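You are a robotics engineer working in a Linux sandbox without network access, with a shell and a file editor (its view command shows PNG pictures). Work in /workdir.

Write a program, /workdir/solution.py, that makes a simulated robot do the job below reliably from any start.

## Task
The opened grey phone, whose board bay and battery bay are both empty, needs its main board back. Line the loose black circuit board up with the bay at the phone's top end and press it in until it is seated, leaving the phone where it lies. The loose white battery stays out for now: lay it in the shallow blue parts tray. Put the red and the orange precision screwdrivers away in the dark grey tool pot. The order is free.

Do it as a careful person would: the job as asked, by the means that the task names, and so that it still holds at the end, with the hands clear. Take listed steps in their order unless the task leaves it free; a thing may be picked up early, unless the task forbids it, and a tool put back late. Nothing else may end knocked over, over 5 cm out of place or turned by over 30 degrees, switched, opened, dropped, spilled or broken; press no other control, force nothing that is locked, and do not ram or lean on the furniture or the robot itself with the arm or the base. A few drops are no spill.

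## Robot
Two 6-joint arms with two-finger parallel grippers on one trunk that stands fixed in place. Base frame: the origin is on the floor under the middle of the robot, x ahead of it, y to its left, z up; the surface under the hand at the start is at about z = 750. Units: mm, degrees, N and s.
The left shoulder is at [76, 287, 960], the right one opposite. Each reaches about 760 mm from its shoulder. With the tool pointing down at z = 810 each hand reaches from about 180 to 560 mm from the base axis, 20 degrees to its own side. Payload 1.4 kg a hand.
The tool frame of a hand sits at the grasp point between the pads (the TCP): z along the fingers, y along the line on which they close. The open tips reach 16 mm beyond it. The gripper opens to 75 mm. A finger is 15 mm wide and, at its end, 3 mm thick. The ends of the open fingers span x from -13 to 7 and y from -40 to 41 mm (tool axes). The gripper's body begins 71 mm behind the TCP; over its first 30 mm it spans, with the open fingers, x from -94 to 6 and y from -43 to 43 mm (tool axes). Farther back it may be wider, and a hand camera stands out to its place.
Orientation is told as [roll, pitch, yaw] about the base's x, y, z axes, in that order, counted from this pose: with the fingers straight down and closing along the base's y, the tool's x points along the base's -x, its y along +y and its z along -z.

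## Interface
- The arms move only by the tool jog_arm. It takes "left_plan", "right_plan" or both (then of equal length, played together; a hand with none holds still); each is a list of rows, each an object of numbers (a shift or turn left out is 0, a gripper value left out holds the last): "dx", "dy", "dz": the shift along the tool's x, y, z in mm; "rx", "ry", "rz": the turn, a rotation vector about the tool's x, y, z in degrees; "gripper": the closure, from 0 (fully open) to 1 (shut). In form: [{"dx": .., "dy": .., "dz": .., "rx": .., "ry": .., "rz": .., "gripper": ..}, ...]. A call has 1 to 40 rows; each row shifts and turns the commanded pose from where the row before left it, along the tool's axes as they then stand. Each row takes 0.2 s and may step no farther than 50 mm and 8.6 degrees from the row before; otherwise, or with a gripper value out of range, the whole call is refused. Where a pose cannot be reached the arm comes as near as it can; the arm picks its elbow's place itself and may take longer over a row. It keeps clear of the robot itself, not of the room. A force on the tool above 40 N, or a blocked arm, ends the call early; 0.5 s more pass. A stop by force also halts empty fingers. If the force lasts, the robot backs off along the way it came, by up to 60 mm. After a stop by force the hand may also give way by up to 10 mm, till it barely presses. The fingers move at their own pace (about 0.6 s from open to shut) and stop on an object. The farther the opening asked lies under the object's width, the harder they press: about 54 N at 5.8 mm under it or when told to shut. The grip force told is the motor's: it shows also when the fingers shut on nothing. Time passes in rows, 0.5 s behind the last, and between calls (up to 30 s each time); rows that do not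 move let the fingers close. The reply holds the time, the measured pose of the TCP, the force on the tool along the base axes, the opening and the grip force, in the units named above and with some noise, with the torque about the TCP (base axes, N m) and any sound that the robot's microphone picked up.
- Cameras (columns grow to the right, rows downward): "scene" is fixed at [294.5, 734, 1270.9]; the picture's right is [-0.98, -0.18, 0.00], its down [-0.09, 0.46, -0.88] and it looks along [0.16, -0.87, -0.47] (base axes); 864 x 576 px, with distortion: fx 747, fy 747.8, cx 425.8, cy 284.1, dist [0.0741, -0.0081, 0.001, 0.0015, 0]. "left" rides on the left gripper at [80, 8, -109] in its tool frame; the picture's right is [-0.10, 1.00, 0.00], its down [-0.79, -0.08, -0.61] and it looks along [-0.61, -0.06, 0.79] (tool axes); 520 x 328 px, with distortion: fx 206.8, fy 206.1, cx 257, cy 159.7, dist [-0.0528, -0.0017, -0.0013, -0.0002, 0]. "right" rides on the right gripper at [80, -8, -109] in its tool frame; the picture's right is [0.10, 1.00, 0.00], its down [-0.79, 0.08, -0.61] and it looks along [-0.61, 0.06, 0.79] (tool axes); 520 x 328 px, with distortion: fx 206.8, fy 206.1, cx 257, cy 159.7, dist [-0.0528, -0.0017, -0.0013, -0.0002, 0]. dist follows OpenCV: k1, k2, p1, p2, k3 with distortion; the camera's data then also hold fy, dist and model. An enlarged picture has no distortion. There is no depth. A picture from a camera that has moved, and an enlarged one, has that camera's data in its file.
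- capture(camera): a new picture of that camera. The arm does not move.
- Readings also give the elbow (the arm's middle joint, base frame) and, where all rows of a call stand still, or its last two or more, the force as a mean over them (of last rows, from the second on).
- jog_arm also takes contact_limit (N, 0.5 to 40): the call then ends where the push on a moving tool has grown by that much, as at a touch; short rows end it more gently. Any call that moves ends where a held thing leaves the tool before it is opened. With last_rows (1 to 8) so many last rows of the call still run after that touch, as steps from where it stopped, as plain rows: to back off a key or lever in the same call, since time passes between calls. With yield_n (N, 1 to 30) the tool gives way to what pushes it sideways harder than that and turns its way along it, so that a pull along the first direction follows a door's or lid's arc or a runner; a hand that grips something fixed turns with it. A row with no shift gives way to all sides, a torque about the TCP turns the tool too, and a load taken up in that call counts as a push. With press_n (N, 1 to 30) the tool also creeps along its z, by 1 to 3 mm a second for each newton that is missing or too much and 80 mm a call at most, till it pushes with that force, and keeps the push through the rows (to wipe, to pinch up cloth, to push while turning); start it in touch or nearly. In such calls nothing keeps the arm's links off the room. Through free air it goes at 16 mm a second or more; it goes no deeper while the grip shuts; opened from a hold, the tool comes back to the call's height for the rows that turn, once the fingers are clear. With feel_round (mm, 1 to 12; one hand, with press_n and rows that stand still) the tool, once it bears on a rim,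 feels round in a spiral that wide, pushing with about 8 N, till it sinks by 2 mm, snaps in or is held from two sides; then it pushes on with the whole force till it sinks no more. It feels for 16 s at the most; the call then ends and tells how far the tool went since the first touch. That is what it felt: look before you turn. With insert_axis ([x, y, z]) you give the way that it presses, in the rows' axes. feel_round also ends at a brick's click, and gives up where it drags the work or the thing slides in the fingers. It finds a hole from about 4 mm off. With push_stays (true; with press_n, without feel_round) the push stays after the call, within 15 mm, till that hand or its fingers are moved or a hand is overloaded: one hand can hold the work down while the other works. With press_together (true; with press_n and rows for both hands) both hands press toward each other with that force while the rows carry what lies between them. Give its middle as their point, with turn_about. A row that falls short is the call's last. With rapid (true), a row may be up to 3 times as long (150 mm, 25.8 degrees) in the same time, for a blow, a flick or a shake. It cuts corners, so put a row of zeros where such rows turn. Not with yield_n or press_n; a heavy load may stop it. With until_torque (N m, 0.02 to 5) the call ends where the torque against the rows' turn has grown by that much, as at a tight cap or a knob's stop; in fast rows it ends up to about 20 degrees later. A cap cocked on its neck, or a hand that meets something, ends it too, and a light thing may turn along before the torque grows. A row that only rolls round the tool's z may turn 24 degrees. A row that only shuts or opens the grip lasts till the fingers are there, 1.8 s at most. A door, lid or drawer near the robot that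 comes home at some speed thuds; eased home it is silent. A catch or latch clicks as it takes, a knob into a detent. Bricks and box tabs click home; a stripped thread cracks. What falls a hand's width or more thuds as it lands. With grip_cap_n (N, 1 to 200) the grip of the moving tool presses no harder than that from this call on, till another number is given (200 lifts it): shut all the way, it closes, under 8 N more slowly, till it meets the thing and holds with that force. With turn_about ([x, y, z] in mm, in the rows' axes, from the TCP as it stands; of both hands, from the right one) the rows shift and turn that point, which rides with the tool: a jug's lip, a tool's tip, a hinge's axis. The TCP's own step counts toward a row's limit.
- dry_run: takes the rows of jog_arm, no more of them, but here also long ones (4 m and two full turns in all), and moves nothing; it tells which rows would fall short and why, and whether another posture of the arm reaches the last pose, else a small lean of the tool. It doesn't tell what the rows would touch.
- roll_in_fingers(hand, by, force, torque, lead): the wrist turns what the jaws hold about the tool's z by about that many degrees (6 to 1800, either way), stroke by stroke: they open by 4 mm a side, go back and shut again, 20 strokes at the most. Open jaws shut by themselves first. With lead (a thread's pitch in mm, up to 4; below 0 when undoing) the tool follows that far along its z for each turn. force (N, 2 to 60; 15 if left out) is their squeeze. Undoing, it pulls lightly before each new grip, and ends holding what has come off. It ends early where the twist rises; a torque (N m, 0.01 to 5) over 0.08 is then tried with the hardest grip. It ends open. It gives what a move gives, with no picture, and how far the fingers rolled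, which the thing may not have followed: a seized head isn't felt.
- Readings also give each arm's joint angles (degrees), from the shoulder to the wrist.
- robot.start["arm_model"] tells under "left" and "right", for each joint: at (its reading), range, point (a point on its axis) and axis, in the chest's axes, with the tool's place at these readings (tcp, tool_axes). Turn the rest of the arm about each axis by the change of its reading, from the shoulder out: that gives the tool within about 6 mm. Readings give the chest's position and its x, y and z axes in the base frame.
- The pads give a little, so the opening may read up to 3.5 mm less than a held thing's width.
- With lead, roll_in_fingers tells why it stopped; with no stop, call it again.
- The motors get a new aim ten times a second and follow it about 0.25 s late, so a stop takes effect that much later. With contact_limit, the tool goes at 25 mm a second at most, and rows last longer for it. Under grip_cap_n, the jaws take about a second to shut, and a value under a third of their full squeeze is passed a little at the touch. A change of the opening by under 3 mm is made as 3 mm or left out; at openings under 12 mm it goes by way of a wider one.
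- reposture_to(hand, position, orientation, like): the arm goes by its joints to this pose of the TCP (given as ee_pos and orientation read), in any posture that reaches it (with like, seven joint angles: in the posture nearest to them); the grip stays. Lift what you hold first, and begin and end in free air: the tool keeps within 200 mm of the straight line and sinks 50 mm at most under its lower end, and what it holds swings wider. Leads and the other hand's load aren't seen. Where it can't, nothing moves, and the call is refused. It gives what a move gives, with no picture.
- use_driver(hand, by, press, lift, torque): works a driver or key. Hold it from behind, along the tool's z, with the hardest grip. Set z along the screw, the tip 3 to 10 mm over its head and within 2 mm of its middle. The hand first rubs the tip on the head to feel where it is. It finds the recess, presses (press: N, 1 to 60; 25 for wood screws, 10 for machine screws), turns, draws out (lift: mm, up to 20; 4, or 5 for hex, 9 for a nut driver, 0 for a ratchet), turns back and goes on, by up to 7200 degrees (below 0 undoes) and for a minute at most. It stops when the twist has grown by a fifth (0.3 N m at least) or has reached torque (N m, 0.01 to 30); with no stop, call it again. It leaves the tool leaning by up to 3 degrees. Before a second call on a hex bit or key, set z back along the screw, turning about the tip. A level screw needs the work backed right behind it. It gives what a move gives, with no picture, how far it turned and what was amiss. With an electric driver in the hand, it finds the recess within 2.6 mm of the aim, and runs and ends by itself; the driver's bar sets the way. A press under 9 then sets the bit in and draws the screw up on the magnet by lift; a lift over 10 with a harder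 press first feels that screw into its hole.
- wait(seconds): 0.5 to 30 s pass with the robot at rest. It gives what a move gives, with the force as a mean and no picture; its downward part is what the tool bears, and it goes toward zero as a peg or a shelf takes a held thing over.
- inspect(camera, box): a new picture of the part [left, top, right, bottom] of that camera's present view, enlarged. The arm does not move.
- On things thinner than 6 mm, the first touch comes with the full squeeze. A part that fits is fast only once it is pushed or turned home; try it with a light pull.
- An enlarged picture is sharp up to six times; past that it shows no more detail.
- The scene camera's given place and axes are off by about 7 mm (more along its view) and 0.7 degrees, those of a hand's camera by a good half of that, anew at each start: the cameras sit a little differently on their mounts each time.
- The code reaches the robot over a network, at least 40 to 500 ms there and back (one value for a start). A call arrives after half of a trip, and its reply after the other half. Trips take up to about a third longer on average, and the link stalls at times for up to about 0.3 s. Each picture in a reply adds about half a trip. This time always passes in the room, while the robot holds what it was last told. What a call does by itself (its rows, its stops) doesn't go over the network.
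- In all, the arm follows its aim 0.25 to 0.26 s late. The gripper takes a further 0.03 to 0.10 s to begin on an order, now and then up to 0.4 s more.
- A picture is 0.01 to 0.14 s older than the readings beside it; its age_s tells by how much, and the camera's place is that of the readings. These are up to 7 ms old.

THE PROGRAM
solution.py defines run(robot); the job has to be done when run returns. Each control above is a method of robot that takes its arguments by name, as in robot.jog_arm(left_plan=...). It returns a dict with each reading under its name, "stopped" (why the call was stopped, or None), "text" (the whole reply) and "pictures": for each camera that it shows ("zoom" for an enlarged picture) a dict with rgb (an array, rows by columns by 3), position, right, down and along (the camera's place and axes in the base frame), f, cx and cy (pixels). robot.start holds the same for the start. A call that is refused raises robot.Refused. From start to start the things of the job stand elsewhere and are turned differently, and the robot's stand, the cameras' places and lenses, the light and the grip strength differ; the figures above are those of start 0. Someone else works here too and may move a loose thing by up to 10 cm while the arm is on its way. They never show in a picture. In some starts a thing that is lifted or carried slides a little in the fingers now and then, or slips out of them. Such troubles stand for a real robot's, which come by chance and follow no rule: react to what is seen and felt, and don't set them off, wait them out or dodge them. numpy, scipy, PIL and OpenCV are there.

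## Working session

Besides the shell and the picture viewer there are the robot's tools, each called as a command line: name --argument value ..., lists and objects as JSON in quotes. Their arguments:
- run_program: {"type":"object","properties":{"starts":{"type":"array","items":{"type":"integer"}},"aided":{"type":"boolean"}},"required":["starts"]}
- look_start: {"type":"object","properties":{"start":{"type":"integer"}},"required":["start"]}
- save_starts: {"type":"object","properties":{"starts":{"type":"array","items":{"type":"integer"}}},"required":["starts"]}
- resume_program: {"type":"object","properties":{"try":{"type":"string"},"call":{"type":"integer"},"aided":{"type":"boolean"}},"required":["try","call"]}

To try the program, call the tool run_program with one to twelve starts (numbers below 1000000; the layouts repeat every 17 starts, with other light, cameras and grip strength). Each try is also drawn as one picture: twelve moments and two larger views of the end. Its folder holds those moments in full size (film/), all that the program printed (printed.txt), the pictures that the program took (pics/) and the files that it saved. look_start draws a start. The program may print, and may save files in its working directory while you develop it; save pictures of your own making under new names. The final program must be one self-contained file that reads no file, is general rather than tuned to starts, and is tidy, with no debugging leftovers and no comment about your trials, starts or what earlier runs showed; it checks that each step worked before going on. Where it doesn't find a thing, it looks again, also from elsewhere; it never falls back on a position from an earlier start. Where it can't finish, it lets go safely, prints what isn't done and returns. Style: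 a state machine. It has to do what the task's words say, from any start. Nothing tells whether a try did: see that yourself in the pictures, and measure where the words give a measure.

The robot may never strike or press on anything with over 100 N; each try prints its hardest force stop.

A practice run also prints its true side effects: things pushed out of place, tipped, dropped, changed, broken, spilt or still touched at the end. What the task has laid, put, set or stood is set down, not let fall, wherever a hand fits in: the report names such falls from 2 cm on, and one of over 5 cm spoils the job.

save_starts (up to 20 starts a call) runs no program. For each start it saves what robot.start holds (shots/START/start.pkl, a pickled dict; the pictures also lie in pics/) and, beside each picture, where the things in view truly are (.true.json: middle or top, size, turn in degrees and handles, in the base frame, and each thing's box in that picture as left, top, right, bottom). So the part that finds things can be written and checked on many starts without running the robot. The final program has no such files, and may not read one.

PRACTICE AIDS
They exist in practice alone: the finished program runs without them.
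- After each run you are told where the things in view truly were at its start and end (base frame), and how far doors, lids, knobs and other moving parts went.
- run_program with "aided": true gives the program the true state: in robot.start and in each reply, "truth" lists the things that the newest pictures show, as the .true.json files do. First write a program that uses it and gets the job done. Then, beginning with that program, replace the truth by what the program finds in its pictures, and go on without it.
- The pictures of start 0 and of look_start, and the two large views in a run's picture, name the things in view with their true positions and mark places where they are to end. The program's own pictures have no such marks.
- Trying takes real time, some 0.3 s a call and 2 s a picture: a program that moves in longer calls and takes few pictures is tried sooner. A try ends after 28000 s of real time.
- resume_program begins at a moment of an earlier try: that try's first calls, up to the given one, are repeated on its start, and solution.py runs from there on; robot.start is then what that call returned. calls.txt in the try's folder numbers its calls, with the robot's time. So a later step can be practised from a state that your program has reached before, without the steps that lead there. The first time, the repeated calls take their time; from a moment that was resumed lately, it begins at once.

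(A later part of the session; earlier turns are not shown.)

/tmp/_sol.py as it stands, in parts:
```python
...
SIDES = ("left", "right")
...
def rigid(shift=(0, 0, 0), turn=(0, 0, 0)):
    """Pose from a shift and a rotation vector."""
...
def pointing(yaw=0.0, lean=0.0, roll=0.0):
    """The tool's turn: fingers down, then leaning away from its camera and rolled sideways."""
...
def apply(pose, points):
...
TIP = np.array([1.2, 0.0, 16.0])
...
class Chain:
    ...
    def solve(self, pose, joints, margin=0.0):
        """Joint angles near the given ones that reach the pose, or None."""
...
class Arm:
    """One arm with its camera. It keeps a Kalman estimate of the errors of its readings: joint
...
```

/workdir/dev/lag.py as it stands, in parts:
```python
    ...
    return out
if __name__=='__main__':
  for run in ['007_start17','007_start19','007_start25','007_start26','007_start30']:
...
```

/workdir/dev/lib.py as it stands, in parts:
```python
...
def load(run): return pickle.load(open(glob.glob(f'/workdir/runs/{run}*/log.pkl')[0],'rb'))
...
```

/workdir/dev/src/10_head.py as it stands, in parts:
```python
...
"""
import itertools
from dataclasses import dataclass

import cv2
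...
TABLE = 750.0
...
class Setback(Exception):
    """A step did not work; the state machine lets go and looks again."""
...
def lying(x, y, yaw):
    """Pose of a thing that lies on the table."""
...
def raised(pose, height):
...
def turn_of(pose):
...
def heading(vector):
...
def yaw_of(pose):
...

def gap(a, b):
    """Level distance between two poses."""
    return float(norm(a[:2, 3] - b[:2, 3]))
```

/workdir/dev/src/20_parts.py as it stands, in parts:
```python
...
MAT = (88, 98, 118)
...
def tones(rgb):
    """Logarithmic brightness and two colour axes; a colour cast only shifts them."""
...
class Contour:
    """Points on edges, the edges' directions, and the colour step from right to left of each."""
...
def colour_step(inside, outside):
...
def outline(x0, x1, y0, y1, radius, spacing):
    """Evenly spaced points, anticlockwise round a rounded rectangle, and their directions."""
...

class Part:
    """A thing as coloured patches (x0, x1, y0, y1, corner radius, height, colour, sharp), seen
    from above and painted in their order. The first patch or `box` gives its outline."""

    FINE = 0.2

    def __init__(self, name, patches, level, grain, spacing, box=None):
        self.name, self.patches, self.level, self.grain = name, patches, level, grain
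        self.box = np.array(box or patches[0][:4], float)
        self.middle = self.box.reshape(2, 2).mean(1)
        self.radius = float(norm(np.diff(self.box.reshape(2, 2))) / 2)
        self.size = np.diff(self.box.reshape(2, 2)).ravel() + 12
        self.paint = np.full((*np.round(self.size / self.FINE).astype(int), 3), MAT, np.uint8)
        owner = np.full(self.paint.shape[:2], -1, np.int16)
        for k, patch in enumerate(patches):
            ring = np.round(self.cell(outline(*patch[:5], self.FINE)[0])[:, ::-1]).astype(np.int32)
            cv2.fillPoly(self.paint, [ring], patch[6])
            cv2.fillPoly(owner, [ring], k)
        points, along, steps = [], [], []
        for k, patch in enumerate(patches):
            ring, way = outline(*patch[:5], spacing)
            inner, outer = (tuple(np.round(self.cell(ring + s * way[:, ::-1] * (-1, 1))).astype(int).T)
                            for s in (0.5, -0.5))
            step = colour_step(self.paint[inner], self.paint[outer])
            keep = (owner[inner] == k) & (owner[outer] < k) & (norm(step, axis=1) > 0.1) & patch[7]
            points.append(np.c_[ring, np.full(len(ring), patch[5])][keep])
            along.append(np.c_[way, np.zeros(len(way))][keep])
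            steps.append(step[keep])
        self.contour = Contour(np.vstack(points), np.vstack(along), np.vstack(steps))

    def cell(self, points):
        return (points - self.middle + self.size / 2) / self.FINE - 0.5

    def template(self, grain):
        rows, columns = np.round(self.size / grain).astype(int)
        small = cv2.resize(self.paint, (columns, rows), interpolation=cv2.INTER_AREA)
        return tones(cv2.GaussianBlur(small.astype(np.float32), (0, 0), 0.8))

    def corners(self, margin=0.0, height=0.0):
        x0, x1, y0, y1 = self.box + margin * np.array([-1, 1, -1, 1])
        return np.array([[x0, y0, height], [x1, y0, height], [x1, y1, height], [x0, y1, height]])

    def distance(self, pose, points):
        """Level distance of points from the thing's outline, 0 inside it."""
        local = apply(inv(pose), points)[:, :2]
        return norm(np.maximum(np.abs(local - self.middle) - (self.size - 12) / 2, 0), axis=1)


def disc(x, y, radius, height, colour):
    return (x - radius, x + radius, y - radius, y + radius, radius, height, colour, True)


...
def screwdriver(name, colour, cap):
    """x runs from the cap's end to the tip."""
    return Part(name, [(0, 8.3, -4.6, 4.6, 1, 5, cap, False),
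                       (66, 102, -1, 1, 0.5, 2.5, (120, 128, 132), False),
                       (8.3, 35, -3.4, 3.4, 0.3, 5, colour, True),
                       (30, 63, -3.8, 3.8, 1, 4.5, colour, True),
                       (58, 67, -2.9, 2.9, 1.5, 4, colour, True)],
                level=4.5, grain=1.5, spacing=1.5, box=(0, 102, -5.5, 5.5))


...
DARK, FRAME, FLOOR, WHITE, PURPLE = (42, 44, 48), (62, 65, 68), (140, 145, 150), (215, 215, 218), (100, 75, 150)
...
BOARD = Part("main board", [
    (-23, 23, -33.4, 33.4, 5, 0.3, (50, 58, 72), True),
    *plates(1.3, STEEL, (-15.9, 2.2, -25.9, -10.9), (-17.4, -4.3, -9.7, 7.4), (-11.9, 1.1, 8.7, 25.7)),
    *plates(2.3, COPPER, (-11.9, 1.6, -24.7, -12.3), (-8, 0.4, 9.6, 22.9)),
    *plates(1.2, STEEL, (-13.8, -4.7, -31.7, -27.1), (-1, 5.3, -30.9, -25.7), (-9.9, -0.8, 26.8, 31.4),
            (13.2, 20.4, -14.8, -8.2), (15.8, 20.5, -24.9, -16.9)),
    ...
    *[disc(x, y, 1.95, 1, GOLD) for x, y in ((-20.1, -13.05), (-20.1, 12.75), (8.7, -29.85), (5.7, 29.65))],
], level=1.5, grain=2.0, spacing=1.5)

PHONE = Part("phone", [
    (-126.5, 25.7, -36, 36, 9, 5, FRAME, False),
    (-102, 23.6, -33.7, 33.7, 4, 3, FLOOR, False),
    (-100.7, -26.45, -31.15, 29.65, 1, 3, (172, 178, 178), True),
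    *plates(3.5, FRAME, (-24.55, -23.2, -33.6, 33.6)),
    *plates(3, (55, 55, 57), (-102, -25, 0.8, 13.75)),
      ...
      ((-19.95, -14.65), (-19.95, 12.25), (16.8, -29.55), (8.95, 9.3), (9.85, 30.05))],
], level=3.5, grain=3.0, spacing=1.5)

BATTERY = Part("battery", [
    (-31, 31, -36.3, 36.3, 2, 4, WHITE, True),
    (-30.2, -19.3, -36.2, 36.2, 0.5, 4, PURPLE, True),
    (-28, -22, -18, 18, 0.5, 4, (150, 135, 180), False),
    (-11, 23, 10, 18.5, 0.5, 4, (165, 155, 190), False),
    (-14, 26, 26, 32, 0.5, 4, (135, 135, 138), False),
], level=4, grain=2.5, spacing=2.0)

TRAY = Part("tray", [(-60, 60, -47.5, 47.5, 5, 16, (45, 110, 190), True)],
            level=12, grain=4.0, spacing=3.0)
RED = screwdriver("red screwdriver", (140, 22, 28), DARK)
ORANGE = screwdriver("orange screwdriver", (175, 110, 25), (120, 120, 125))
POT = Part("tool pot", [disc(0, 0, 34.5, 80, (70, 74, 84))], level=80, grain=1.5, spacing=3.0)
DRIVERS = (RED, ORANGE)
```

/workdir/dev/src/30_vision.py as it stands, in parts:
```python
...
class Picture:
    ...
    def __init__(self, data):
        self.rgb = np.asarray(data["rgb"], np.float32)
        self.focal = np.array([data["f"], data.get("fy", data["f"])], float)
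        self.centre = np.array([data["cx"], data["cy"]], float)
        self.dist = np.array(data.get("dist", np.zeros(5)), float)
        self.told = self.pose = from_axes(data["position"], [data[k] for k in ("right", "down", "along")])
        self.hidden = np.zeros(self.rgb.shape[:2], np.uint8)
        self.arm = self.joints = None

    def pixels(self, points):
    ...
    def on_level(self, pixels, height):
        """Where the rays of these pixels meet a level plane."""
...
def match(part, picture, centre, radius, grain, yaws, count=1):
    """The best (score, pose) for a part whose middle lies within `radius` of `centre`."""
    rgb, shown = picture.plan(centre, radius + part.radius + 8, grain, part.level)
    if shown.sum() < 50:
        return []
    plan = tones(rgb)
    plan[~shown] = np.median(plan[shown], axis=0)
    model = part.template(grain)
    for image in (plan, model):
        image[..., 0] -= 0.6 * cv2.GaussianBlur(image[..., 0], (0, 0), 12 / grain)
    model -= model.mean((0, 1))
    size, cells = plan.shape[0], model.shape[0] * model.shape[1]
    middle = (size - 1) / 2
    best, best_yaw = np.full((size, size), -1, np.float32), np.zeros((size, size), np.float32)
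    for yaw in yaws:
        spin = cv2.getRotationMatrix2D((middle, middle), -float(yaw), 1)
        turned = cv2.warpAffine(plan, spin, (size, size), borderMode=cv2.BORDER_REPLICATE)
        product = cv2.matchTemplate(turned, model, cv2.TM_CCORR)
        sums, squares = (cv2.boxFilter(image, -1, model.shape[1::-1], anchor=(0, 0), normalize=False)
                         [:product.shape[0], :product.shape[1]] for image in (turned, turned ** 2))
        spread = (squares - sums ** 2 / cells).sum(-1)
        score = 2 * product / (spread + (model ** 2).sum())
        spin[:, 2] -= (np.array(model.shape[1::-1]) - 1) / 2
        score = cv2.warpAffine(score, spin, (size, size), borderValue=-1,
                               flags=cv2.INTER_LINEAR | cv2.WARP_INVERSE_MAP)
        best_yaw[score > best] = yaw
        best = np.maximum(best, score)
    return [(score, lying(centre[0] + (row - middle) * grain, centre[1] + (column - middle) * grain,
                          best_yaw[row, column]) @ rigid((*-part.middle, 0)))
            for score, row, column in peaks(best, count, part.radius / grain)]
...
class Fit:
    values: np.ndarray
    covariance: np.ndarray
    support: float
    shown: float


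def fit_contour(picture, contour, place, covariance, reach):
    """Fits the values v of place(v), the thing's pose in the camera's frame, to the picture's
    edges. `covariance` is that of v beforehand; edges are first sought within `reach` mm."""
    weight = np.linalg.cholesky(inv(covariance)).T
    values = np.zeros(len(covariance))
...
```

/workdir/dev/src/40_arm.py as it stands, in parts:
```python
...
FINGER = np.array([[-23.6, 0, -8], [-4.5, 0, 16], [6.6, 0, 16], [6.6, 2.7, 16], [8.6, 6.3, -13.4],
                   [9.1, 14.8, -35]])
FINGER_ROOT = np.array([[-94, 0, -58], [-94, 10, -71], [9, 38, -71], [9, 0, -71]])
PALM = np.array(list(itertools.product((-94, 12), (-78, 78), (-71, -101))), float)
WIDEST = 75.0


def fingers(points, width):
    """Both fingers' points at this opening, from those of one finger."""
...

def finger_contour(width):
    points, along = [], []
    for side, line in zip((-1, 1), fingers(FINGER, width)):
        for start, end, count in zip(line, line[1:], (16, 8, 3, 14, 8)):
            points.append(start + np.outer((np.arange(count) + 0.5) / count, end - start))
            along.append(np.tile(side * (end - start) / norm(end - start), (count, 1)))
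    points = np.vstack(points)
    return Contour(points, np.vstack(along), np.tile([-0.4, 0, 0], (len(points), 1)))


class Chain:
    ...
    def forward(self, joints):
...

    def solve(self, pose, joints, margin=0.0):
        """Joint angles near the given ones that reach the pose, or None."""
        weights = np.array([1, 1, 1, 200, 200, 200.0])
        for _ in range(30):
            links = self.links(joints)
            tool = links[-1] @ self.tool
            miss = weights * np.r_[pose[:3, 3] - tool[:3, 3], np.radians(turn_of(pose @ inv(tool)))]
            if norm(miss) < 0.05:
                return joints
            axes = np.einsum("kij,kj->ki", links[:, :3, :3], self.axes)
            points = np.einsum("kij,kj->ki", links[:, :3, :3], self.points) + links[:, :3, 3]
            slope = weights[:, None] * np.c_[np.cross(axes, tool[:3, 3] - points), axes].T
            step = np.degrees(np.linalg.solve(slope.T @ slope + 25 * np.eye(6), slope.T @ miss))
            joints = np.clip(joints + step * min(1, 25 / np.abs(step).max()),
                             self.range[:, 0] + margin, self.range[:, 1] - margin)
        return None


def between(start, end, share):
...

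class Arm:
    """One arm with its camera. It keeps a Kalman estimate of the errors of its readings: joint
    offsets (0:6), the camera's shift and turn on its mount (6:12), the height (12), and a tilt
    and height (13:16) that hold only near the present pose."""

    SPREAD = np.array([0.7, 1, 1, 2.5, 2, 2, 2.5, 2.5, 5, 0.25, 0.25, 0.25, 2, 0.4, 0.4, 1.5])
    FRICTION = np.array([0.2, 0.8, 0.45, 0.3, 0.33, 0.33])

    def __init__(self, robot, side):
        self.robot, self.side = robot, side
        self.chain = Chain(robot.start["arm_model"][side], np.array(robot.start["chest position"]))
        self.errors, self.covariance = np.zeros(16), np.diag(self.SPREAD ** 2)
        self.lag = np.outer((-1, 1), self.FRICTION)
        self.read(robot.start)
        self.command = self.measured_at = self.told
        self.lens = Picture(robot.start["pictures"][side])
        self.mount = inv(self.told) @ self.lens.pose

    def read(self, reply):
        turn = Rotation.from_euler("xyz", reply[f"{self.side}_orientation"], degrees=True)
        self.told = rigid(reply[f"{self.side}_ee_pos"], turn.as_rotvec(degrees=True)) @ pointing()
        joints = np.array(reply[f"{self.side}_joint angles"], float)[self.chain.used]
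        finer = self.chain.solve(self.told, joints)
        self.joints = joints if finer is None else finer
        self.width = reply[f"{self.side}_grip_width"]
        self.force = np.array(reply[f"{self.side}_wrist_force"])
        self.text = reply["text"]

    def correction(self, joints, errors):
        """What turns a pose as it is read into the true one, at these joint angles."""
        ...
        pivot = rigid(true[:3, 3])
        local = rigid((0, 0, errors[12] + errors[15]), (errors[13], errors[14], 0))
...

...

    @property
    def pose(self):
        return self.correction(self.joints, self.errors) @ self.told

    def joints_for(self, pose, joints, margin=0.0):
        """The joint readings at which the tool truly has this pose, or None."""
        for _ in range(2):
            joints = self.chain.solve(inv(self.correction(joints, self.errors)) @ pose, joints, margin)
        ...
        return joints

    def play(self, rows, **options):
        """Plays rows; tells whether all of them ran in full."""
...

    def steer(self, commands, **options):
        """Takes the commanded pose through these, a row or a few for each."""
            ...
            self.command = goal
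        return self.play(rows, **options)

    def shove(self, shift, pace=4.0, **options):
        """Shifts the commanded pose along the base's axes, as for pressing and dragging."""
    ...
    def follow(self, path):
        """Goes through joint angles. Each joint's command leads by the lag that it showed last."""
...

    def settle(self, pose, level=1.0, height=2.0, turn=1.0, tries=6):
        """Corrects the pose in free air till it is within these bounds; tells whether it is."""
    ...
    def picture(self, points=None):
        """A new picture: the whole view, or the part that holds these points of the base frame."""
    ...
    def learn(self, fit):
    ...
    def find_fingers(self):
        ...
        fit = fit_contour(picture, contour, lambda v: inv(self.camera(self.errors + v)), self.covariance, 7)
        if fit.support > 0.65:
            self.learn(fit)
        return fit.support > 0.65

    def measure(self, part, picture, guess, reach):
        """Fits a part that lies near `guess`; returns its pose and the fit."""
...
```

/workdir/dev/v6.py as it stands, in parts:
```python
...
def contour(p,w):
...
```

View /workdir/view/a.png

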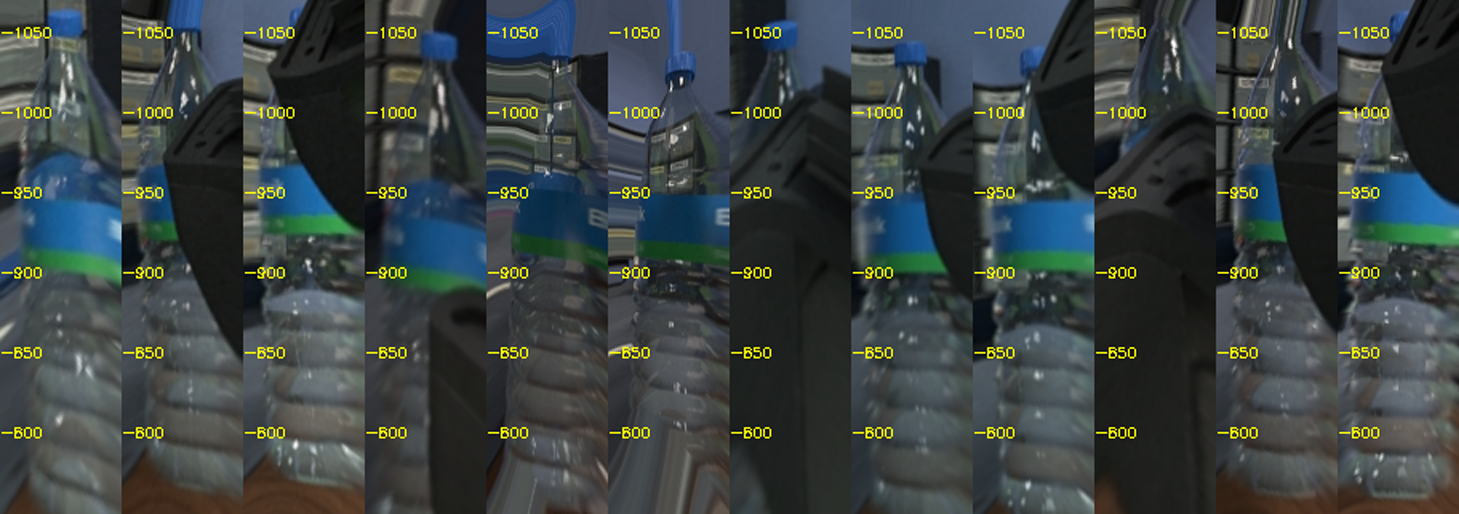

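```bash
cd /workdir; cat > dev/s4.py <<'E'
from lib import *
class R: pass
r=R(); r.start=pickle.load(open('shots/0/start.pkl','rb'))
A={s:Arm(r,s) for s in SIDES}
a=A['left']; c=a.chain
print(c.range.T); print(apply(inv(c.tool),c.points)); print(c.points, c.zero)
def ok(a,T):
    q=a.chain.solve(T,a.joints,2); return q
# max reach along +x from shoulder for (yaw,lean,roll)
for side in ('right',):
  a=A[side]; sh=a.chain.points[0][:2]
  for yaw,lean,roll in [(0,0,0),(0,20,0),(0,30,0),(0,40,0),(45,0,0),(70,0,0),(90,0,0),(110,0,0),(-70,0,0),(-110,0,0),(70,15,0),(70,30,0),(70,0,15),(70,0,25),(70,15,15),(70,30,15),(70,15,25),(90,0,35),(45,35,0),(45,35,15)]:
    out=[]
    for h in (0,50):
      lo,hi=300,800
      while hi-lo>3:
        m=(lo+hi)/2
        if ok(a,rigid((sh[0]+m,sh[1],750+h))@pointing(yaw,lean,roll)@rigid(-TIP)) is not None: lo=m
        else: hi=m
      out.append(round(lo))
    print(yaw,lean,roll,out,ok(a,rigid((sh[0]+out[0]-3,sh[1],750))@pointing(yaw,lean,roll)@rigid(-TIP)))
a=A['left']; sh=a.chain.points[0][:2]
for yaw,lean in [(0,55),(0,60),(0,70),(25,60),(25,70),(45,60)]:
    out=[]
    for z in (820,930):
      lo,hi=450,900
      while hi-lo>3:
        m=(lo+hi)/2
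        if ok(a,rigid((sh[0]+m,sh[1],z))@pointing(yaw,lean)@rigid(-TIP)) is not None: lo=m
        else: hi=m
      out.append(round(lo))
    print('pot',yaw,lean,out)
E
python3 dev/s4.py
```

```text
[[-148.  -88.    2.  -88.    2. -118.]
 [ 173.  118.  175.   88.  178.  118.]]
[[ 190.28  188.96  101.38]
 [ 174.68  176.29   60.53]
 [ 150.28  156.18 -201.57]
 [ -44.     -0.07 -240.25]
 [ -74.81  -24.72 -166.33]
 [ -44.06    0.07 -130.95]]
[[  60.   300.1  919.1]
 [  75.5  287.5  960. ]
 [  99.5  268.1 1222.2]
 [ 293.1  111.2 1261.6]
 [ 323.9   86.2 1187.8]
 [ 293.3  111.  1152.3]] [39.02  6.72 88.05 85.07 89.91 38.8 ]
0 0 0 [488, 482] [ 0.   77.83 28.05 74.12 90.    0.01]
0 20 0 [579, 571] [ 0.   78.38 26.93 54.68 90.    0.01]
0 30 0 [622, 618] [ 0.   78.22 29.93 41.85 90.    0.  ]
0 40 0 [665, 661] [ 0.   81.15 28.33 30.51 90.    0.  ]
45 0 0 [501, 493] [  3.45  78.46  26.76  74.77  90.   -41.54]
70 0 0 [517, 509] [  4.59  78.65  26.37  74.97  90.   -65.41]
90 0 0 [532, 525] [  4.88  78.38  26.93  74.68  90.   -85.12]
110 0 0 [548, 540] [   4.58   78.71   26.27   75.02   90.   -105.42]
-70 0 0 [517, 509] [-4.59 78.76 26.16 75.07 90.   65.41]
-110 0 0 [546, 540] [ -4.61  77.09  29.54  73.37  90.   105.39]
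70 15 0 [540, 532] [ -0.36  76.72  29.11  69.02  75.89 -69.71]
70 30 0 [560, 554] [ -5.18  78.23  27.84  65.53  61.09 -73.01]
70 0 15 [450, 435] [  2.97  74.78  36.1   82.97  84.2  -67.73]
70 0 25 [398, 374] [  1.91  70.43  48.32  84.65  80.92 -69.97]
70 15 15 [474, 460] [ -2.22  76.34  31.49  81.83  71.16 -71.83]
70 30 15 [495, 484] [ -7.14  79.31  26.99  81.    57.49 -75.22]
70 15 25 [421, 400] [ -3.55  71.8   44.    84.17  68.66 -74.  ]
90 0 35 [339, 310] [  5.85  64.88  65.22  84.76  86.64 -85.2 ]
45 35 0 [611, 605] [ -4.87  79.83  27.09  48.79  63.98 -44.18]
45 35 15 [560, 554] [ -8.39  79.54  27.93  60.27  54.06 -44.64]
pot 0 55 [717, 696]
pot 0 60 [735, 715]
pot 0 70 [761, 751]
pot 25 60 [715, 696]
pot 25 70 [742, 731]
pot 45 60 [673, 652]
```

```bash
cd /workdir; cp -r dev/src dev/src_old; python3 - <<'E'
import re
def sub(path, old, new):
    s=open(path).read(); assert s.count(old)==1,(path,old,s.count(old)); open(path,'w').write(s.replace(old,new))
H='dev/src/10_head.py'; Pp='dev/src/20_parts.py'; V='dev/src/30_vision.py'; A='dev/src/40_arm.py'
sub(H,"import itertools\nfrom dataclasses import dataclass\n","import copy\nimport itertools\nfrom collections import Counter\nfrom dataclasses import dataclass, replace\n")
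sub(H,'''def gap(a, b):
    """Level distance between two poses."""
    return float(norm(a[:2, 3] - b[:2, 3]))
''','''def gap(a, b):
    """Level distance between two poses."""
    return float(norm(a[:2, 3] - b[:2, 3]))


def line(start, end, spacing):
    return np.linspace(start, end, int(norm(np.subtract(end, start)) / spacing) + 2)
''')
s=open(Pp).read()
a=s.index('class Part:'); b=s.index('def disc(')
s=s[:a]+'''class Part:
    """A thing as coloured patches (x0, x1, y0, y1, corner radius, height, colour, sharp), seen
    from above and painted in their order. The first patch or `box` gives its outline. `level` is
    the height of what is seen, `top` that of the thing, and `grain` the size of telling detail."""

    FINE, MARGIN, GROUND = 0.2, 6, MAT
    YAWS = np.arange(0, 360, 6)

    def __init__(self, name, patches, level, top, grain, spacing=1.5, box=None):
        self.name, self.level, self.top, self.grain = name, level, top, grain
        box = np.array(box or patches[0][:4], float).reshape(2, 2)
        self.middle, self.half = box.mean(1), np.diff(box).ravel() / 2
        self.radius = float(norm(self.half))
        self.size = 2 * (self.half + self.MARGIN)
        self.paint = np.full((*np.round(self.size / self.FINE).astype(int), 3), self.GROUND, np.uint8)
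        owner = np.full(self.paint.shape[:2], -1, np.int16)
        for k, patch in enumerate(patches):
            ring = np.round(self.cell(outline(*patch[:5], self.FINE)[0])[:, ::-1]).astype(np.int32)
            cv2.fillPoly(self.paint, [ring], patch[6])
            cv2.fillPoly(owner, [ring], k)
        points, along, steps = [], [], []
        for k, patch in enumerate(patches):
            ring, way = outline(*patch[:5], spacing)
            inner, outer = (tuple(np.round(self.cell(ring + s * way[:, ::-1] * (-1, 1))).astype(int).T)
                            for s in (0.5, -0.5))
            step = colour_step(self.paint[inner], self.paint[outer])
            keep = (owner[inner] == k) & (owner[outer] < k) & (norm(step, axis=1) > 0.1) & patch[7]
            points.append(np.c_[ring, np.full(len(ring), patch[5])][keep])
            along.append(np.c_[way, np.zeros(len(way))][keep])
            steps.append(step[keep])
        self.contour = Contour(np.vstack(points), np.vstack(along), np.vstack(steps))

    def cell(self, points):
        return (points - self.middle + self.size / 2) / self.FINE - 0.5

    def features(self, rgb, grain):
        """What is compared between the template and a picture, both seen from above."""
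        image = tones(rgb)
        image[..., 0] -= 0.6 * cv2.GaussianBlur(image[..., 0], (0, 0), 12 / grain)
        return image

    def template(self, grain):
        rows, columns = np.round(self.size / grain).astype(int)
        small = cv2.resize(self.paint, (columns, rows), interpolation=cv2.INTER_AREA)
        return self.features(cv2.GaussianBlur(small.astype(np.float32), (0, 0), 0.8), grain)

    def edges(self, eye):
        """The contour as it is seen from this point of the thing's frame."""
        return self.contour

    def centre(self, pose):
        return apply(pose, (*self.middle, self.level))

    def corners(self, margin=0.0, height=0.0):
        return np.array([(*(self.middle + (self.half + margin) * signs), height)
                         for signs in ((-1, -1), (1, -1), (1, 1), (-1, 1))])

    def border(self):
        corners = self.corners()
        return np.vstack([line(a, b, 8) for a, b in zip(corners, np.roll(corners, 1, 0))])

    def distance(self, pose, points):
        """Level distance of points from the thing's outline, 0 inside it."""
        local = apply(inv(pose), points)[:, :2]
        return norm(np.maximum(np.abs(local - self.middle) - self.half, 0), axis=1)


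class Tray(Part):
    """Known by its blue alone. On the sides that face the camera its outline is its foot."""

    MARGIN = 18
    YAWS = np.arange(0, 180, 6)

    def features(self, rgb, grain):
        return np.clip(-tones(rgb)[..., 1:].sum(-1, keepdims=True) / 0.6 - 1, 0, 1)

    def edges(self, eye):
        points = self.contour.points.copy()
        outward = self.contour.along[:, 1::-1] * (1, -1)
        points[((eye - points)[:, :2] * outward).sum(1) > 0, 2] = 0
        return replace(self.contour, points=points)


class Round(Part):
    """An upright tube, known by its thin, lighter rim."""

    GROUND = (42, 42, 45)
    YAWS = (0,)
    WALL = 4.0

    def features(self, rgb, grain):
        light = tones(rgb)[..., 0]
        return np.clip(light - cv2.GaussianBlur(light, (0, 0), 3 / grain), -0.06, 0.06)[..., None]

    def distance(self, pose, points):
        out = norm(np.asarray(points)[:, :2] - pose[:2, 3], axis=1) - self.half[0]
        return np.maximum(np.maximum(out, -out - self.WALL), 0)


class Column(Round):
    """A round space that the hands keep out of."""

    WALL = np.inf


'''+s[b:]
s=s.replace("level=4.5, grain=1.5, spacing=1.5, box","level=4.5, top=11, grain=1.5, box")
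s=s.replace("level=1.5, grain=2.0, spacing=1.5)","level=1.5, top=4, grain=2.0)").replace("level=3.5, grain=3.0, spacing=1.5)","level=3.5, top=6, grain=3.0)").replace("level=4, grain=2.5, spacing=2.0)","level=4, top=4, grain=2.5, spacing=2.0)")
s=s[:s.index('TRAY = Part(')]+'''RED = screwdriver("red screwdriver", (140, 22, 28), DARK)
ORANGE = screwdriver("orange screwdriver", (175, 110, 25), (120, 120, 125))
TRAY = Tray("tray", [(-60, 60, -47.5, 47.5, 2, 16, (35, 100, 175), True)], level=12, top=16, grain=4.0, spacing=3.0)
POT = Round("tool pot", [disc(0, 0, 35, 80, (72, 74, 82)), disc(0, 0, 31.5, 80, DARK)],
            level=80, top=80, grain=1.6, spacing=3.0)
BOTTLE = Column("bottle", [disc(0, 0, 55, 0, WHITE)], level=169, top=325, grain=4.0)
POTTED = Column("screwdrivers in the pot", [disc(0, 0, 48, 0, WHITE)], level=80, top=112, grain=4.0)
DRIVERS = (RED, ORANGE)
TRAY_FLOOR, POT_FLOOR, BAY_FLOOR = 2.0, 7.0, 4.5


def room(points, things):
    """How far these points stay from all the things, given as {part: pose}."""
    return min((np.hypot(part.distance(pose, points), np.maximum(points[:, 2] - TABLE - part.top, 0)).min()
                for part, pose in things.items()), default=np.inf)
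'''
open(Pp,'w').write(s)

sub(V,'''    plan = tones(rgb)
    plan[~shown] = np.median(plan[shown], axis=0)
    model = part.template(grain)
    for image in (plan, model):
        image[..., 0] -= 0.6 * cv2.GaussianBlur(image[..., 0], (0, 0), 12 / grain)
    model -= model.mean((0, 1))
''','''    rgb[~shown] = np.median(rgb[shown], axis=0)
    plan, model = part.features(rgb, grain), part.template(grain)
    model -= model.mean((0, 1))
''')
sub(V,"radius + part.radius + 8, grain","radius + part.radius + part.MARGIN + 2, grain")
sub(V,"        spread = (squares - sums ** 2 / cells).sum(-1)\n","        spread = np.atleast_3d(squares - sums ** 2 / cells).sum(-1)\n")
sub(V,"        self.arm = self.joints = None\n","")
open(V,'a').write('''
def pinpoint(part, picture, guess, radius, yaws, spread):
    """Finds a part that is off the table, near `guess`, in all six freedoms; None if it isn't there."""
    frame = guess @ inv(lying(0, 0, 0))
    local = copy.copy(picture)
    local.pose = inv(frame) @ picture.pose
    for _, pose in match(part, local, part.middle, radius, 0.6 * part.grain, yaws):
        fit = fit_contour(local, part.contour, lambda v: inv(local.pose) @ pose @ rigid(v[:3], v[3:]),
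                          np.diag(np.square(spread)), 4)
        if fit.good:
            return frame @ pose @ rigid(fit.values[:3], fit.values[3:])
    return None


def find_bottle(picture):
    """The bottle's pose, by the line on which its label's blue and green bands meet, or None."""
    colours = tones(cv2.GaussianBlur(picture.rgb, (0, 0), 0.7))
    cold = (colours[..., 1] < -0.45) & (picture.hidden == 0)
    blue, green = (cv2.dilate((cold & mask).astype(np.uint8), np.ones((5, 5)))
                   for mask in (colours[..., 2] < -0.55, colours[..., 2] > 0.0))
    count, labels, stats, _ = cv2.connectedComponentsWithStats(blue & green)
    for label in 1 + np.argsort(-stats[1:count, cv2.CC_STAT_AREA])[:3]:
        seam = picture.on_level(np.argwhere(labels == label)[:, ::-1], BOTTLE.level)[:, :2]
        away = np.median(seam, axis=0) - picture.pose[:2, 3]
        across = seam @ (away[::-1] * (1, -1)) / norm(away)
        if 45 < np.ptp(across) < 120 and 100 < norm(away) < 750:
            return lying(*(np.median(seam, axis=0) + 36 * away / norm(away)), 0)
    return None

''')
sub(V,'''    shown: float

''','''    shown: float

    @property
    def good(self):
        return self.support > 0.55 and self.shown > 0.25

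''')

s=open(A).read()
s=s.replace('''WIDEST = 75.0
''','''WIDEST = 75.0
TRUNK = 130.0
''')
s=s.replace('''def finger_contour(width):''','''def hand_points(width):
    """Points on the fingers, and points on the hand's body, camera and wrist, in the tool's frame."""
    edges = [*zip(FINGER, FINGER[1:]), (FINGER[0], FINGER_ROOT[0]), (FINGER[2], FINGER_ROOT[3]),
             (FINGER[-1], FINGER_ROOT[2]), ((-4.5, 2.7, 16), (-23.6, 5, -8)), ((-23.6, 5, -8), FINGER_ROOT[1])]
    finger = np.vstack([line(a, b, 4) for a, b in edges])
    palm = [line(a, b, 14) for a, b in itertools.combinations(PALM, 2)]
    ring = np.array([(np.cos(a), np.sin(a), 0) for a in np.radians(np.arange(0, 360, 30))])
    wrist = [(-44, 0, z) + 40 * ring for z in range(-260, -100, 30)]
    camera = [(86, 0, -120) + 28 * np.roll(ring, k, axis=1) for k in range(3)]
    return np.vstack(fingers(finger, width)), np.vstack(palm + wrist + camera)


def finger_contour(width):''')
s=s.replace('''    def solve(self, pose, joints, margin=0.0):''','''    def slopes(self, links, point):
        """How a point on the tool shifts, and how the tool turns, with each joint (per radian)."""
        axes = np.einsum("kij,kj->ki", links[:, :3, :3], self.axes)
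        points = np.einsum("kij,kj->ki", links[:, :3, :3], self.points) + links[:, :3, 3]
        return np.c_[np.cross(axes, point - points), axes].T

    def solve(self, pose, joints, margin=0.0):''')
s=s.replace('''            axes = np.einsum("kij,kj->ki", links[:, :3, :3], self.axes)
            points = np.einsum("kij,kj->ki", links[:, :3, :3], self.points) + links[:, :3, 3]
            slope = weights[:, None] * np.c_[np.cross(axes, tool[:3, 3] - points), axes].T
''','''            slope = weights[:, None] * self.slopes(links, tool[:3, 3])
''')
s=s.replace('''0.3, 0.33, 0.33])
''','''0.3, 0.33, 0.33])
    STIFFNESS = np.array([1400, 1400, 1400, 175, 175, 175.0])
''')
s=s.replace('''        self.read(robot.start)
        self.command = self.measured_at = self.told
''','''        self.read(robot.start)
        self.command = self.measured_at = self.told
        self.seed, self.shoulder = self.joints, self.chain.points[0]
        self.snapped = self.knows_fingers = False
''')
s=s.replace('''        self.force = np.array(reply[f"{self.side}_wrist_force"])
        self.text = reply["text"]
''','')
s=s.replace('''    @property
    def pose(self):
        return self.correction(self.joints, self.errors) @ self.told
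''','''    @property
    def pose(self):
        return self.correction(self.joints, self.errors) @ self.told

    def pose_at(self, joints):
        return self.correction(joints, self.errors) @ self.chain.forward(joints)
''')
a=s.index('    def play(self'); b=s.index('    def steer(')
s=s[:a]+'''    def outward(self, pose):
        way = (pose[:3, 3] - self.shoulder) * (1, 1, 0)
        return way / norm(way)

    def reaches(self, *poses):
        """Whether the arm gets to all these poses with a little to spare."""
        joints = self.seed
        for pose in poses:
            joints = self.joints_for(rigid(7 * self.outward(pose)) @ pose, joints, 3.0)
            if joints is None:
                return False
        return True

    def play(self, rows, **options):
        for first in range(0, len(rows), 40):
            reply = self.robot.jog_arm(**{f"{self.side}_plan": rows[first:first + 40]}, **options)
            self.read(reply)
            self.snapped |= "snap" in reply["text"]
            if reply["stopped"] or "out of reach" in reply["text"]:
                self.command = self.told
                raise Setback(reply["stopped"] or "a pose was out of reach")

'''+s[b:]
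s=s.replace("def steer(self, commands, **options):","def steer(self, commands):").replace("        return self.play(rows, **options)\n","        self.play(rows)\n")
a=s.index('    def shove('); b=s.index('    def settle(')
s=s[:a]+'''    def follow(self, path, force=(0, 0, 0)):
        """Goes through joint angles. Each joint's command leads by the lag that it showed last, and
        by as much as makes the fingertips push with this force where something holds them back."""
        aims, before, ways = [], self.joints, np.zeros(6)
        for joints in path:
            links = self.chain.links(joints)
            lever = self.chain.slopes(links, apply(links[-1] @ self.chain.tool, TIP))[:3]
            after = joints + force @ lever / self.STIFFNESS
            ways = np.where(np.abs(after - before) > 0.04, np.sign(after - before), ways)
            aim = after + self.lag.mean(0) + ways * (self.lag[1] - self.lag[0]) / 2
            aims.append(np.clip(aim, *self.chain.range.T))
            before = after
        self.steer([self.chain.forward(aim) for aim in aims])
        for row, way in enumerate((-1, 1)):
            seen = np.clip(aims[-1] - self.joints, way * self.FRICTION - 0.7, way * self.FRICTION + 0.7)
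            self.lag[row] += 0.6 * (seen - self.lag[row]) * (ways == way) * (not any(force))

    def move(self, goal, pace=10.0, force=(0, 0, 0)):
        """Goes in a straight line to a true pose."""
        path, start = [self.joints], self.pose
        whole = inv(start) @ goal
        for share in eased(max(norm(whole[:3, 3]) / pace, norm(turn_of(whole)) / (pace / 3))):
            path.append(self.joints_for(between(start, goal, share), path[-1]))
            if path[-1] is None:
                raise Setback("a pose is out of reach")
        self.follow(path[1:], force)

    def travel(self, goal, things, load):
        """Goes to a pose by the joints, as low as keeps the hand and its load clear of the things."""
        body = np.vstack([*hand_points(self.width), load])
        end = self.joints_for(goal, self.seed)
        if end is None:
            raise Setback("a pose is out of reach")

        def clearance(joints):
            points = apply(self.pose_at(joints), body)
            return min(room(points, things), points[:, 2].min() - TABLE)

        def lifted(joints, height):
            pose = self.pose_at(joints)
            rise = max(height - pose[2, 3], 0)
            return self.joints_for(rigid(rise * ((0, 0, 1) - 0.35 * self.outward(pose))) @ pose, joints)

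        needed = min(18, clearance(self.joints) - 3, clearance(end) - 3)
        lowest = min(self.pose[2, 3], goal[2, 3])
        detours = [[lifted(joints, lowest + rise) for joints in (self.joints, end)] for rise in (0, 25, 55, 100, 160)]
        for detour in detours + [[detours[3][0], self.seed, detours[3][1]]]:
            if any(joints is None for joints in detour):
                continue
            stops, path = [self.joints, *detour, end], []
            for before, after in zip(stops, stops[1:]):
                span = norm(self.chain.forward(before)[:3, 3] - self.chain.forward(after)[:3, 3])
                steps = max(span / 28, np.abs(after - before).max() / 6)
                path += [before + share * (after - before) for share in eased(steps) if steps > 0.02]
            if all(clearance(joints) >= needed for joints in path):
                return self.follow(path + [end])
        raise Setback("there is no clear way")

    def drag(self, shift, push):
        """Moves the fingertips by a level shift while they push down on what is under them."""
        start, length = self.pose, norm(shift)
        way = np.r_[shift, 0] / length
        for lead in np.arange(3, length + 24, max(2, length / 10)):
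            joints = self.joints_for(rigid(lead * way) @ start, self.joints)
            if joints is None:
                break
            self.follow([joints], (0, 0, -push))
            if (apply(self.pose, TIP) - apply(start, TIP)) @ way > length:
                break

'''+s[b:]
s=s.replace('''class Arm:''','''def eased(steps):
    """The shares of a way of about so many steps that slows at its end."""
    count = int(steps) + 1
    return np.r_[1:count, count - 0.35, count - 0.1, count] / count


class Arm:''')
s=s.replace('''        if fit.support > 0.65:
            self.learn(fit)
        return fit.support > 0.65
''','''        if fit.support > 0.65:
            self.learn(fit)
            self.knows_fingers = True
''')
a=s.index('    def measure(')
s=s[:a]+'''    def measure(self, part, picture, guess, leeway=(15, 15, 6)):
        """Fits a part that lies on the table near `guess`; None if it isn't there. The fit of a
        part with enough sharp detail also corrects the arm's estimate."""
        step = inv(self.measured_at) @ self.told
        kept = np.exp(-norm(step[:3, 3]) / 150 - norm(turn_of(step)) / 40)
        fading = np.r_[np.ones(13), np.full(3, kept)]
        seen = inv(self.pose) @ guess
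        self.errors, self.measured_at = self.errors * fading, self.told
        self.covariance = self.covariance * np.outer(fading, fading) + np.diag((1 - fading ** 2) * self.SPREAD ** 2)
        telling = part not in (*DRIVERS, TRAY)

        def poses(v):
            tool = self.correction(self.joints, self.errors + v[:16]) @ self.told
            carried = tool @ seen
            return tool, lying(*carried[:2, 3], yaw_of(carried)) @ rigid((v[16], v[17], 0), (0, 0, v[18]))

        def place(v):
            tool, thing = poses(v)
            return inv(tool @ self.camera(self.errors + v[:16])) @ thing

        spread = np.diag(np.r_[np.zeros(16), leeway] ** 2)
        spread[:16, :16] = self.covariance * (1 if telling else 1e-4)
        fit = fit_contour(picture, part.edges((inv(guess) @ picture.pose)[:3, 3]), place, spread, 4)
        if not fit.good:
            return None
        pose = poses(fit.values)[1]
        if telling and fit.support > 0.62:
            self.learn(fit)
            picture.pose = self.pose @ self.camera(self.errors)
        return pose

'''
open(A,'w').write(s)
E
cat > dev/src/50_plan.py <<'E'
# ---------------------------------------------------------------- planning

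HOMES = {BOARD: PHONE, RED: POT, ORANGE: POT, BATTERY: TRAY}
HOVER = 42.0


@dataclass
class Grasp:
    """A pinch from above, at `along` on the part's x axis, with the fingertips at its foot."""
    cost: float
    along: float
    yaw: float
    lean: float
    roll: float
    width: float
    opening: float

    def tool(self, pose, height=0.0):
        """The tool's pose for the part at this pose."""
        toe = TIP + (0.45 * min(self.lean, 12), 0, 0)
        return (pose @ rigid((self.along, 0, height + 4.5), (0, 0, self.yaw)) @ rigid(turn=(self.roll, 0, 0))
                @ rigid((0, 0, -4.5)) @ pointing(lean=self.lean) @ rigid(-toe))


def grasps(part):
    """The ways to take a part, best first. A screwdriver's end on the camera's side goes down."""
    if part in DRIVERS:
        found = [Grasp(cost + lean / 10 + (roll / 10) ** 2, along, yaw, lean, roll, 7.0, 26 - abs(roll) / 4)
                 for cost, along, yaw in ((0, 23, 180), (0.5, 56, 0))
                 for lean in (0, 7, 14, 22, 30) for roll in (0, -8, 8, -15, 15, -20, 20, -25, 25)]
    else:
        sides = {BOARD: ((0, 0, 64.5), (0.5, 180, 64.5), (2, 90, 44), (2, 270, 44)),
                 BATTERY: ((0, 90, 61.5), (0, 270, 61.5))}[part]
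        found = [Grasp(cost + lean / 10, 0, yaw, lean, 0, width, min(width + 14, WIDEST))
                 for cost, yaw, width in sides for lean in (0, 7, 14, 20, 26)]
    return sorted(found, key=lambda grasp: grasp.cost)


def without(things, *parts):
    return {part: pose for part, pose in things.items() if part not in parts}


def fits(tool, opening, things):
    """Whether the hand has room at this pose."""
    tips, body = (apply(tool, points) for points in hand_points(opening))
    tall = {part: pose for part, pose in things.items() if part.top > 50}
    return (room(tips, things) > 1.5 and room(tips, tall) > 12 and room(body, things) > 12
            and body[:, 2].min() > TABLE + 12 and body[:, 0].min() > TRUNK)


def workable(arm, grasp, pose, things):
    """Whether the arm can take or lay a part at this pose."""
    tool = grasp.tool(pose)
    return fits(tool, grasp.opening, things) and arm.reaches(raised(tool, HOVER), tool)


def view_of(arm, point, things, load, yaw=None, leans=(0, 15, 30, 42)):
    """A tool pose from which the camera sees this point clear of the fingers."""
    straight = heading(point - arm.shoulder)
    for distance, turn, lean in itertools.product((210, 280, 360), (0, 25, -25), leans):
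        turned = pointing((straight if yaw is None else yaw) + turn, lean)
        tool = rigid(point - distance * apply(turned, (-0.29, 0, 0.96))) @ turned @ rigid(-arm.mount[:3, 3])
        points = apply(tool, np.vstack([*hand_points(arm.width), load]))
        if fits(tool, arm.width, things) and room(points, things) > 20 and arm.reaches(tool):
            return tool
    raise Setback("there is no place to look from")


def into_pot(arm, held, things, aside=0.0):
    """Three tool poses that take a screwdriver, `held` in the tool's frame, from over the pot down
    to its floor, or None. The driver slants so that the hand stays over the rim."""
    low, high = sorted(apply(held, [(0, 0, 4.5), (102, 0, 4.5)]), key=lambda end: -end[0])
    held_lean = heading((low[0] - high[0], high[2] - low[2]))
    pot, others = things[POT], without(things, POT, POTTED)
    hand = np.vstack(hand_points(18))
    options = []
    for turn, slope in itertools.product((0, 12, -12, 24, -24, 36, -36, 50, -50), (64, 58, 70)):
        yaw = heading(pot[:3, 3] - arm.shoulder) + turn
        back = (POT.top - POT_FLOOR - 6) / np.tan(np.radians(slope)) / 2

        def tool(back, height):
            return (lying(*pot[:2, 3], yaw) @ rigid((-back, aside, height)) @ pointing(lean=held_lean + slope)
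                    @ rigid(-low))

        drop = next((drop for drop in range(4, 30, 2)
                     if room(apply(tool(back, POT_FLOOR + drop), hand), {POT: pot}) > 4), None)
        if drop is not None:
            poses = [tool(8, POT.top + 32), tool(8, POT.top - 25), tool(back, POT_FLOOR + drop)]
            spare = min(room(apply(pose, hand), {p: at for p, at in others.items() if p.top > 50}) for pose in poses)
            if fits(poses[-1], 18, others):
                cost = abs(turn) / 25 + abs(slope - 64) / 8 + max(drop - 12, 0) / 4 + max(45 - spare, 0) / 8
                options.append((cost, poses))
    return next((poses for _, poses in sorted(options, key=lambda option: option[0]) if arm.reaches(*poses)), None)


def into_tray(arm, grasp, things):
    """The battery's pose in the tray that suits this grasp, or None."""
    poses = [things[TRAY] @ rigid((0, 0, TRAY_FLOOR), (0, 0, yaw)) for yaw in (90, 270)]
    poses.sort(key=lambda pose: -apply(grasp.tool(pose)[:3, :3] @ np.eye(3, 4), (-1, 0, 0)) @ arm.outward(pose))
    return next((pose for pose in poses if workable(arm, grasp, pose, without(things, BATTERY, TRAY))), None)


def deliverable(arm, part, grasp, things):
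    """Whether the arm can take the part to its home in this grasp."""
    if part is BOARD:
        return workable(arm, grasp, raised(things[PHONE], PHONE.top), without(things, BOARD, PHONE))
    if part is BATTERY:
        return into_tray(arm, grasp, things) is not None
    held = inv(replace(grasp, roll=0).tool(np.eye(4)))
    return grasp.lean < 15 and into_pot(arm, held, without(things, part)) is not None


@dataclass
class Plan:
    """Which arm takes a part and how; with `stop`, it lays it there to be taken anew."""
    arm: Arm
    grasp: Grasp
    stop: np.ndarray = None


def direct_plan(arms, part, things, dearest):
    others, pose = without(things, part), things[part]
    if pose[2, 3] > TABLE + 1:
        others = without(others, PHONE, TRAY)
    arms = sorted(arms, key=lambda arm: sum(norm(things[p][:3, 3] - arm.shoulder) for p in (part, HOMES[part])))
    known = {}
    for grasp, arm in itertools.product(grasps(part), arms):
        if grasp.cost <= dearest and workable(arm, grasp, pose, others):
            key = (arm, grasp.yaw, grasp.lean)
            if key not in known:
                known[key] = deliverable(arm, part, grasp, things)
            if known[key]:
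                return Plan(arm, grasp)
    return None


def free_places(part, things, table):
    """Poses for the part on bare table, among the points `table` that are known to lie on it."""
    hull = cv2.convexHull(np.array(table, np.float32))
    start = part.centre(things[part])[:2]
    grid = itertools.product(*(np.arange(low, high, 30) for low, high in zip(hull.min(0)[0], hull.max(0)[0])))
    spots = [spot for spot in grid if cv2.pointPolygonTest(hull, tuple(map(float, spot)), True) > 25]
    options = [(norm(spot - np.array((370, 0))) + 0.3 * norm(spot - start) + abs(turn), spot, turn)
               for spot in spots for turn in (0, 30, -30, 60, -60, 90, -90, 135, -135)]
    for _, spot, turn in sorted(options):
        pose = lying(*spot, yaw_of(things[part]) + turn) @ rigid((*-part.middle, 0))
        if room(apply(pose, part.border()), without(things, part)) > 30:
            yield pose


def staged_plan(arms, part, things, table):
    """A plan that lays the part where it can be taken for its home."""
    others = without(things, part)
    takes = (Plan(arm, grasp) for grasp, arm in itertools.product(grasps(part), arms)
             if workable(arm, grasp, things[part], others))
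    takes = list(itertools.islice(takes, 4))
    for stop in itertools.islice(free_places(part, things, table), 60 if takes else 0):
        take = next((t for t in takes if workable(t.arm, replace(t.grasp, roll=0), stop, others)), None)
        if take and direct_plan(arms, part, {**others, part: stop}, 0.6):
            return replace(take, stop=stop)
    return None


def make_plan(arms, part, things, table):
    return (direct_plan(arms, part, things, 3.8) or staged_plan(arms, part, things, table)
            or direct_plan(arms, part, things, np.inf))

E
python3 - <<'E'
s=open('/workdir/dev/src/50_plan.py').read()
s=s.replace("-apply(grasp.tool(pose)[:3, :3] @ np.eye(3, 4), (-1, 0, 0)) @ arm.outward(pose))","grasp.tool(pose)[:3, 0] @ arm.outward(pose))")
open('/workdir/dev/src/50_plan.py','w').write(s)
E
cat > dev/p1.py <<'E'
from lib import *
import json
SH={0:(0,0),1:(0,50),2:(50,50),3:(-50,100),4:(150,50),5:(-50,50),6:(50,0),7:(-50,100),8:(0,-50),9:(-50,-50),10:(100,0),11:(50,100),12:(0,-50),13:(50,0),14:(0,0),15:(-50,0),16:(0,50)}
def layout(s):
    T={}
    for c in('scene','left','right'):
        for t in json.load(open(f'/workdir/shots/{s}/pics/000_{c}.true.json'))['things']:
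            if 'centre' in t: T[t['name']]=t
    g=lambda n:[v for k,v in T.items() if n in k][0]
    S=rigid((*SH[s],0))
    return {PHONE:S@lying(332,-30,0),BOARD:S@lying(469,110,0),BATTERY:S@lying(480,-149,0),RED:S@lying(298,206,0),ORANGE:S@lying(464,-70,96)@rigid((-51,0,0)),BOTTLE:S@lying(588,379,0),POT:lying(*g('pot')['centre'][:2],0),TRAY:lying(*g('tray')['centre'][:2],g('tray')['yaw'])}
class R: pass
if __name__=='__main__':
  for s in range(17):
    r=R(); r.start=pickle.load(open(f'/workdir/shots/{s}/start.pkl','rb'))
    A=[Arm(r,h) for h in SIDES]; W=layout(s); table=[p.centre(v)[:2] for p,v in W.items()]; out=[]; t0=time.time()
    for part in HOMES:
        p=make_plan(A,part,W,table)
        o='None' if p is None else '%s y%d l%d r%d'%(p.arm.side[0],p.grasp.yaw,p.grasp.lean,p.grasp.roll)
        if p and p.stop is not None: o+=' stop(%d,%d,%d)'%(*part.centre(p.stop)[:2],yaw_of(p.stop))
        elif p and part in DRIVERS:
            held=inv(replace(p.grasp,roll=0).tool(np.eye(4))); ps=into_pot(p.arm,held,without(W,part)); T=ps[-1]
            o+=' pot(yaw %d lean %d low %d)'%(heading(T[:3,2])-heading(W[POT][:3,3]-p.arm.shoulder),np.degrees(np.arccos(-T[2,2])),apply(T@held,[(0,0,4.5),(102,0,4.5)])[:,2].min()-757)
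        out.append(o); W.pop(part)
    print(s,' | '.join(out),'%.1fs'%(time.time()-t0))
E
python3 dev/p1.py
```

```text
0 l y0 l7 r0 | l y0 l0 r0 pot(yaw 12 lean 64 low 19) | r y180 l0 r0 pot(yaw 0 lean 70 low 4) | r y90 l0 r0 0.2s
1 l y0 l0 r0 | l y0 l0 r0 pot(yaw 50 lean 70 low 22) | r y0 l0 r0 stop(401,-12,96) | r y90 l0 r0 1.0s
2 l y0 l20 r0 | l y0 l0 r0 pot(yaw 0 lean 64 low 19) | None | r y270 l0 r0 4.0s
3 l y0 l0 r0 | l y0 l0 r0 pot(yaw 0 lean 64 low 19) | l y180 l0 r0 pot(yaw 12 lean 64 low 4) | r y90 l0 r0 0.2s
4 l y0 l26 r0 | l y0 l0 r0 pot(yaw 24 lean 64 low 19) | None | None 4.0s
5 l y270 l0 r0 | l y0 l0 r0 pot(yaw 0 lean 64 low 19) | r y180 l0 r0 pot(yaw 0 lean 64 low 4) | r y90 l0 r0 0.2s
6 l y0 l7 r0 | l y0 l0 r0 pot(yaw 24 lean 64 low 19) | r y180 l0 r0 stop(419,62,126) | r y90 l0 r0 3.5s
7 l y0 l7 r0 | l y0 l0 r0 pot(yaw 0 lean 64 low 19) | l y180 l0 r0 pot(yaw 0 lean 64 low 4) | r y90 l0 r0 0.2s
8 l y0 l0 r0 | l y0 l0 r0 pot(yaw 36 lean 64 low 19) | r y180 l0 r0 pot(yaw 0 lean 70 low 4) | r y90 l0 r0 0.2s
9 r y0 l7 r0 | r y180 l0 r0 pot(yaw 0 lean 64 low 4) | r y180 l0 r0 pot(yaw 0 lean 64 low 4) | r y90 l0 r0 0.2s
10 l y0 l20 r0 | l y0 l0 r0 pot(yaw 36 lean 70 low 22) | r y0 l14 r-8 stop(441,52,6) | None 3.9s
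11 l y0 l0 r0 | l y0 l0 r0 pot(yaw 24 lean 64 low 19) | l y180 l22 r0 stop(451,56,96) | r y270 l0 r0 1.1s
12 l y0 l0 r0 | l y0 l0 r0 pot(yaw 50 lean 64 low 19) | r y0 l0 r0 pot(yaw 0 lean 70 low 22) | r y90 l0 r0 0.4s
13 l y0 l7 r0 | l y0 l0 r0 pot(yaw 23 lean 64 low 19) | r y0 l0 r-8 stop(451,-56,66) | r y90 l0 r0 2.8s
14 l y0 l20 r0 | l y0 l0 r0 pot(yaw 0 lean 64 low 19) | r y180 l0 r0 pot(yaw 0 lean 70 low 4) | r y90 l0 r0 0.3s
15 l y0 l7 r0 | l y0 l0 r0 pot(yaw 12 lean 64 low 19) | r y180 l0 r0 pot(yaw 0 lean 64 low 4) | r y90 l0 r0 0.2s
16 l y0 l0 r0 | l y0 l0 r0 pot(yaw 11 lean 64 low 19) | r y0 l0 r0 stop(401,12,96) | r y90 l0 r0 1.1s
```

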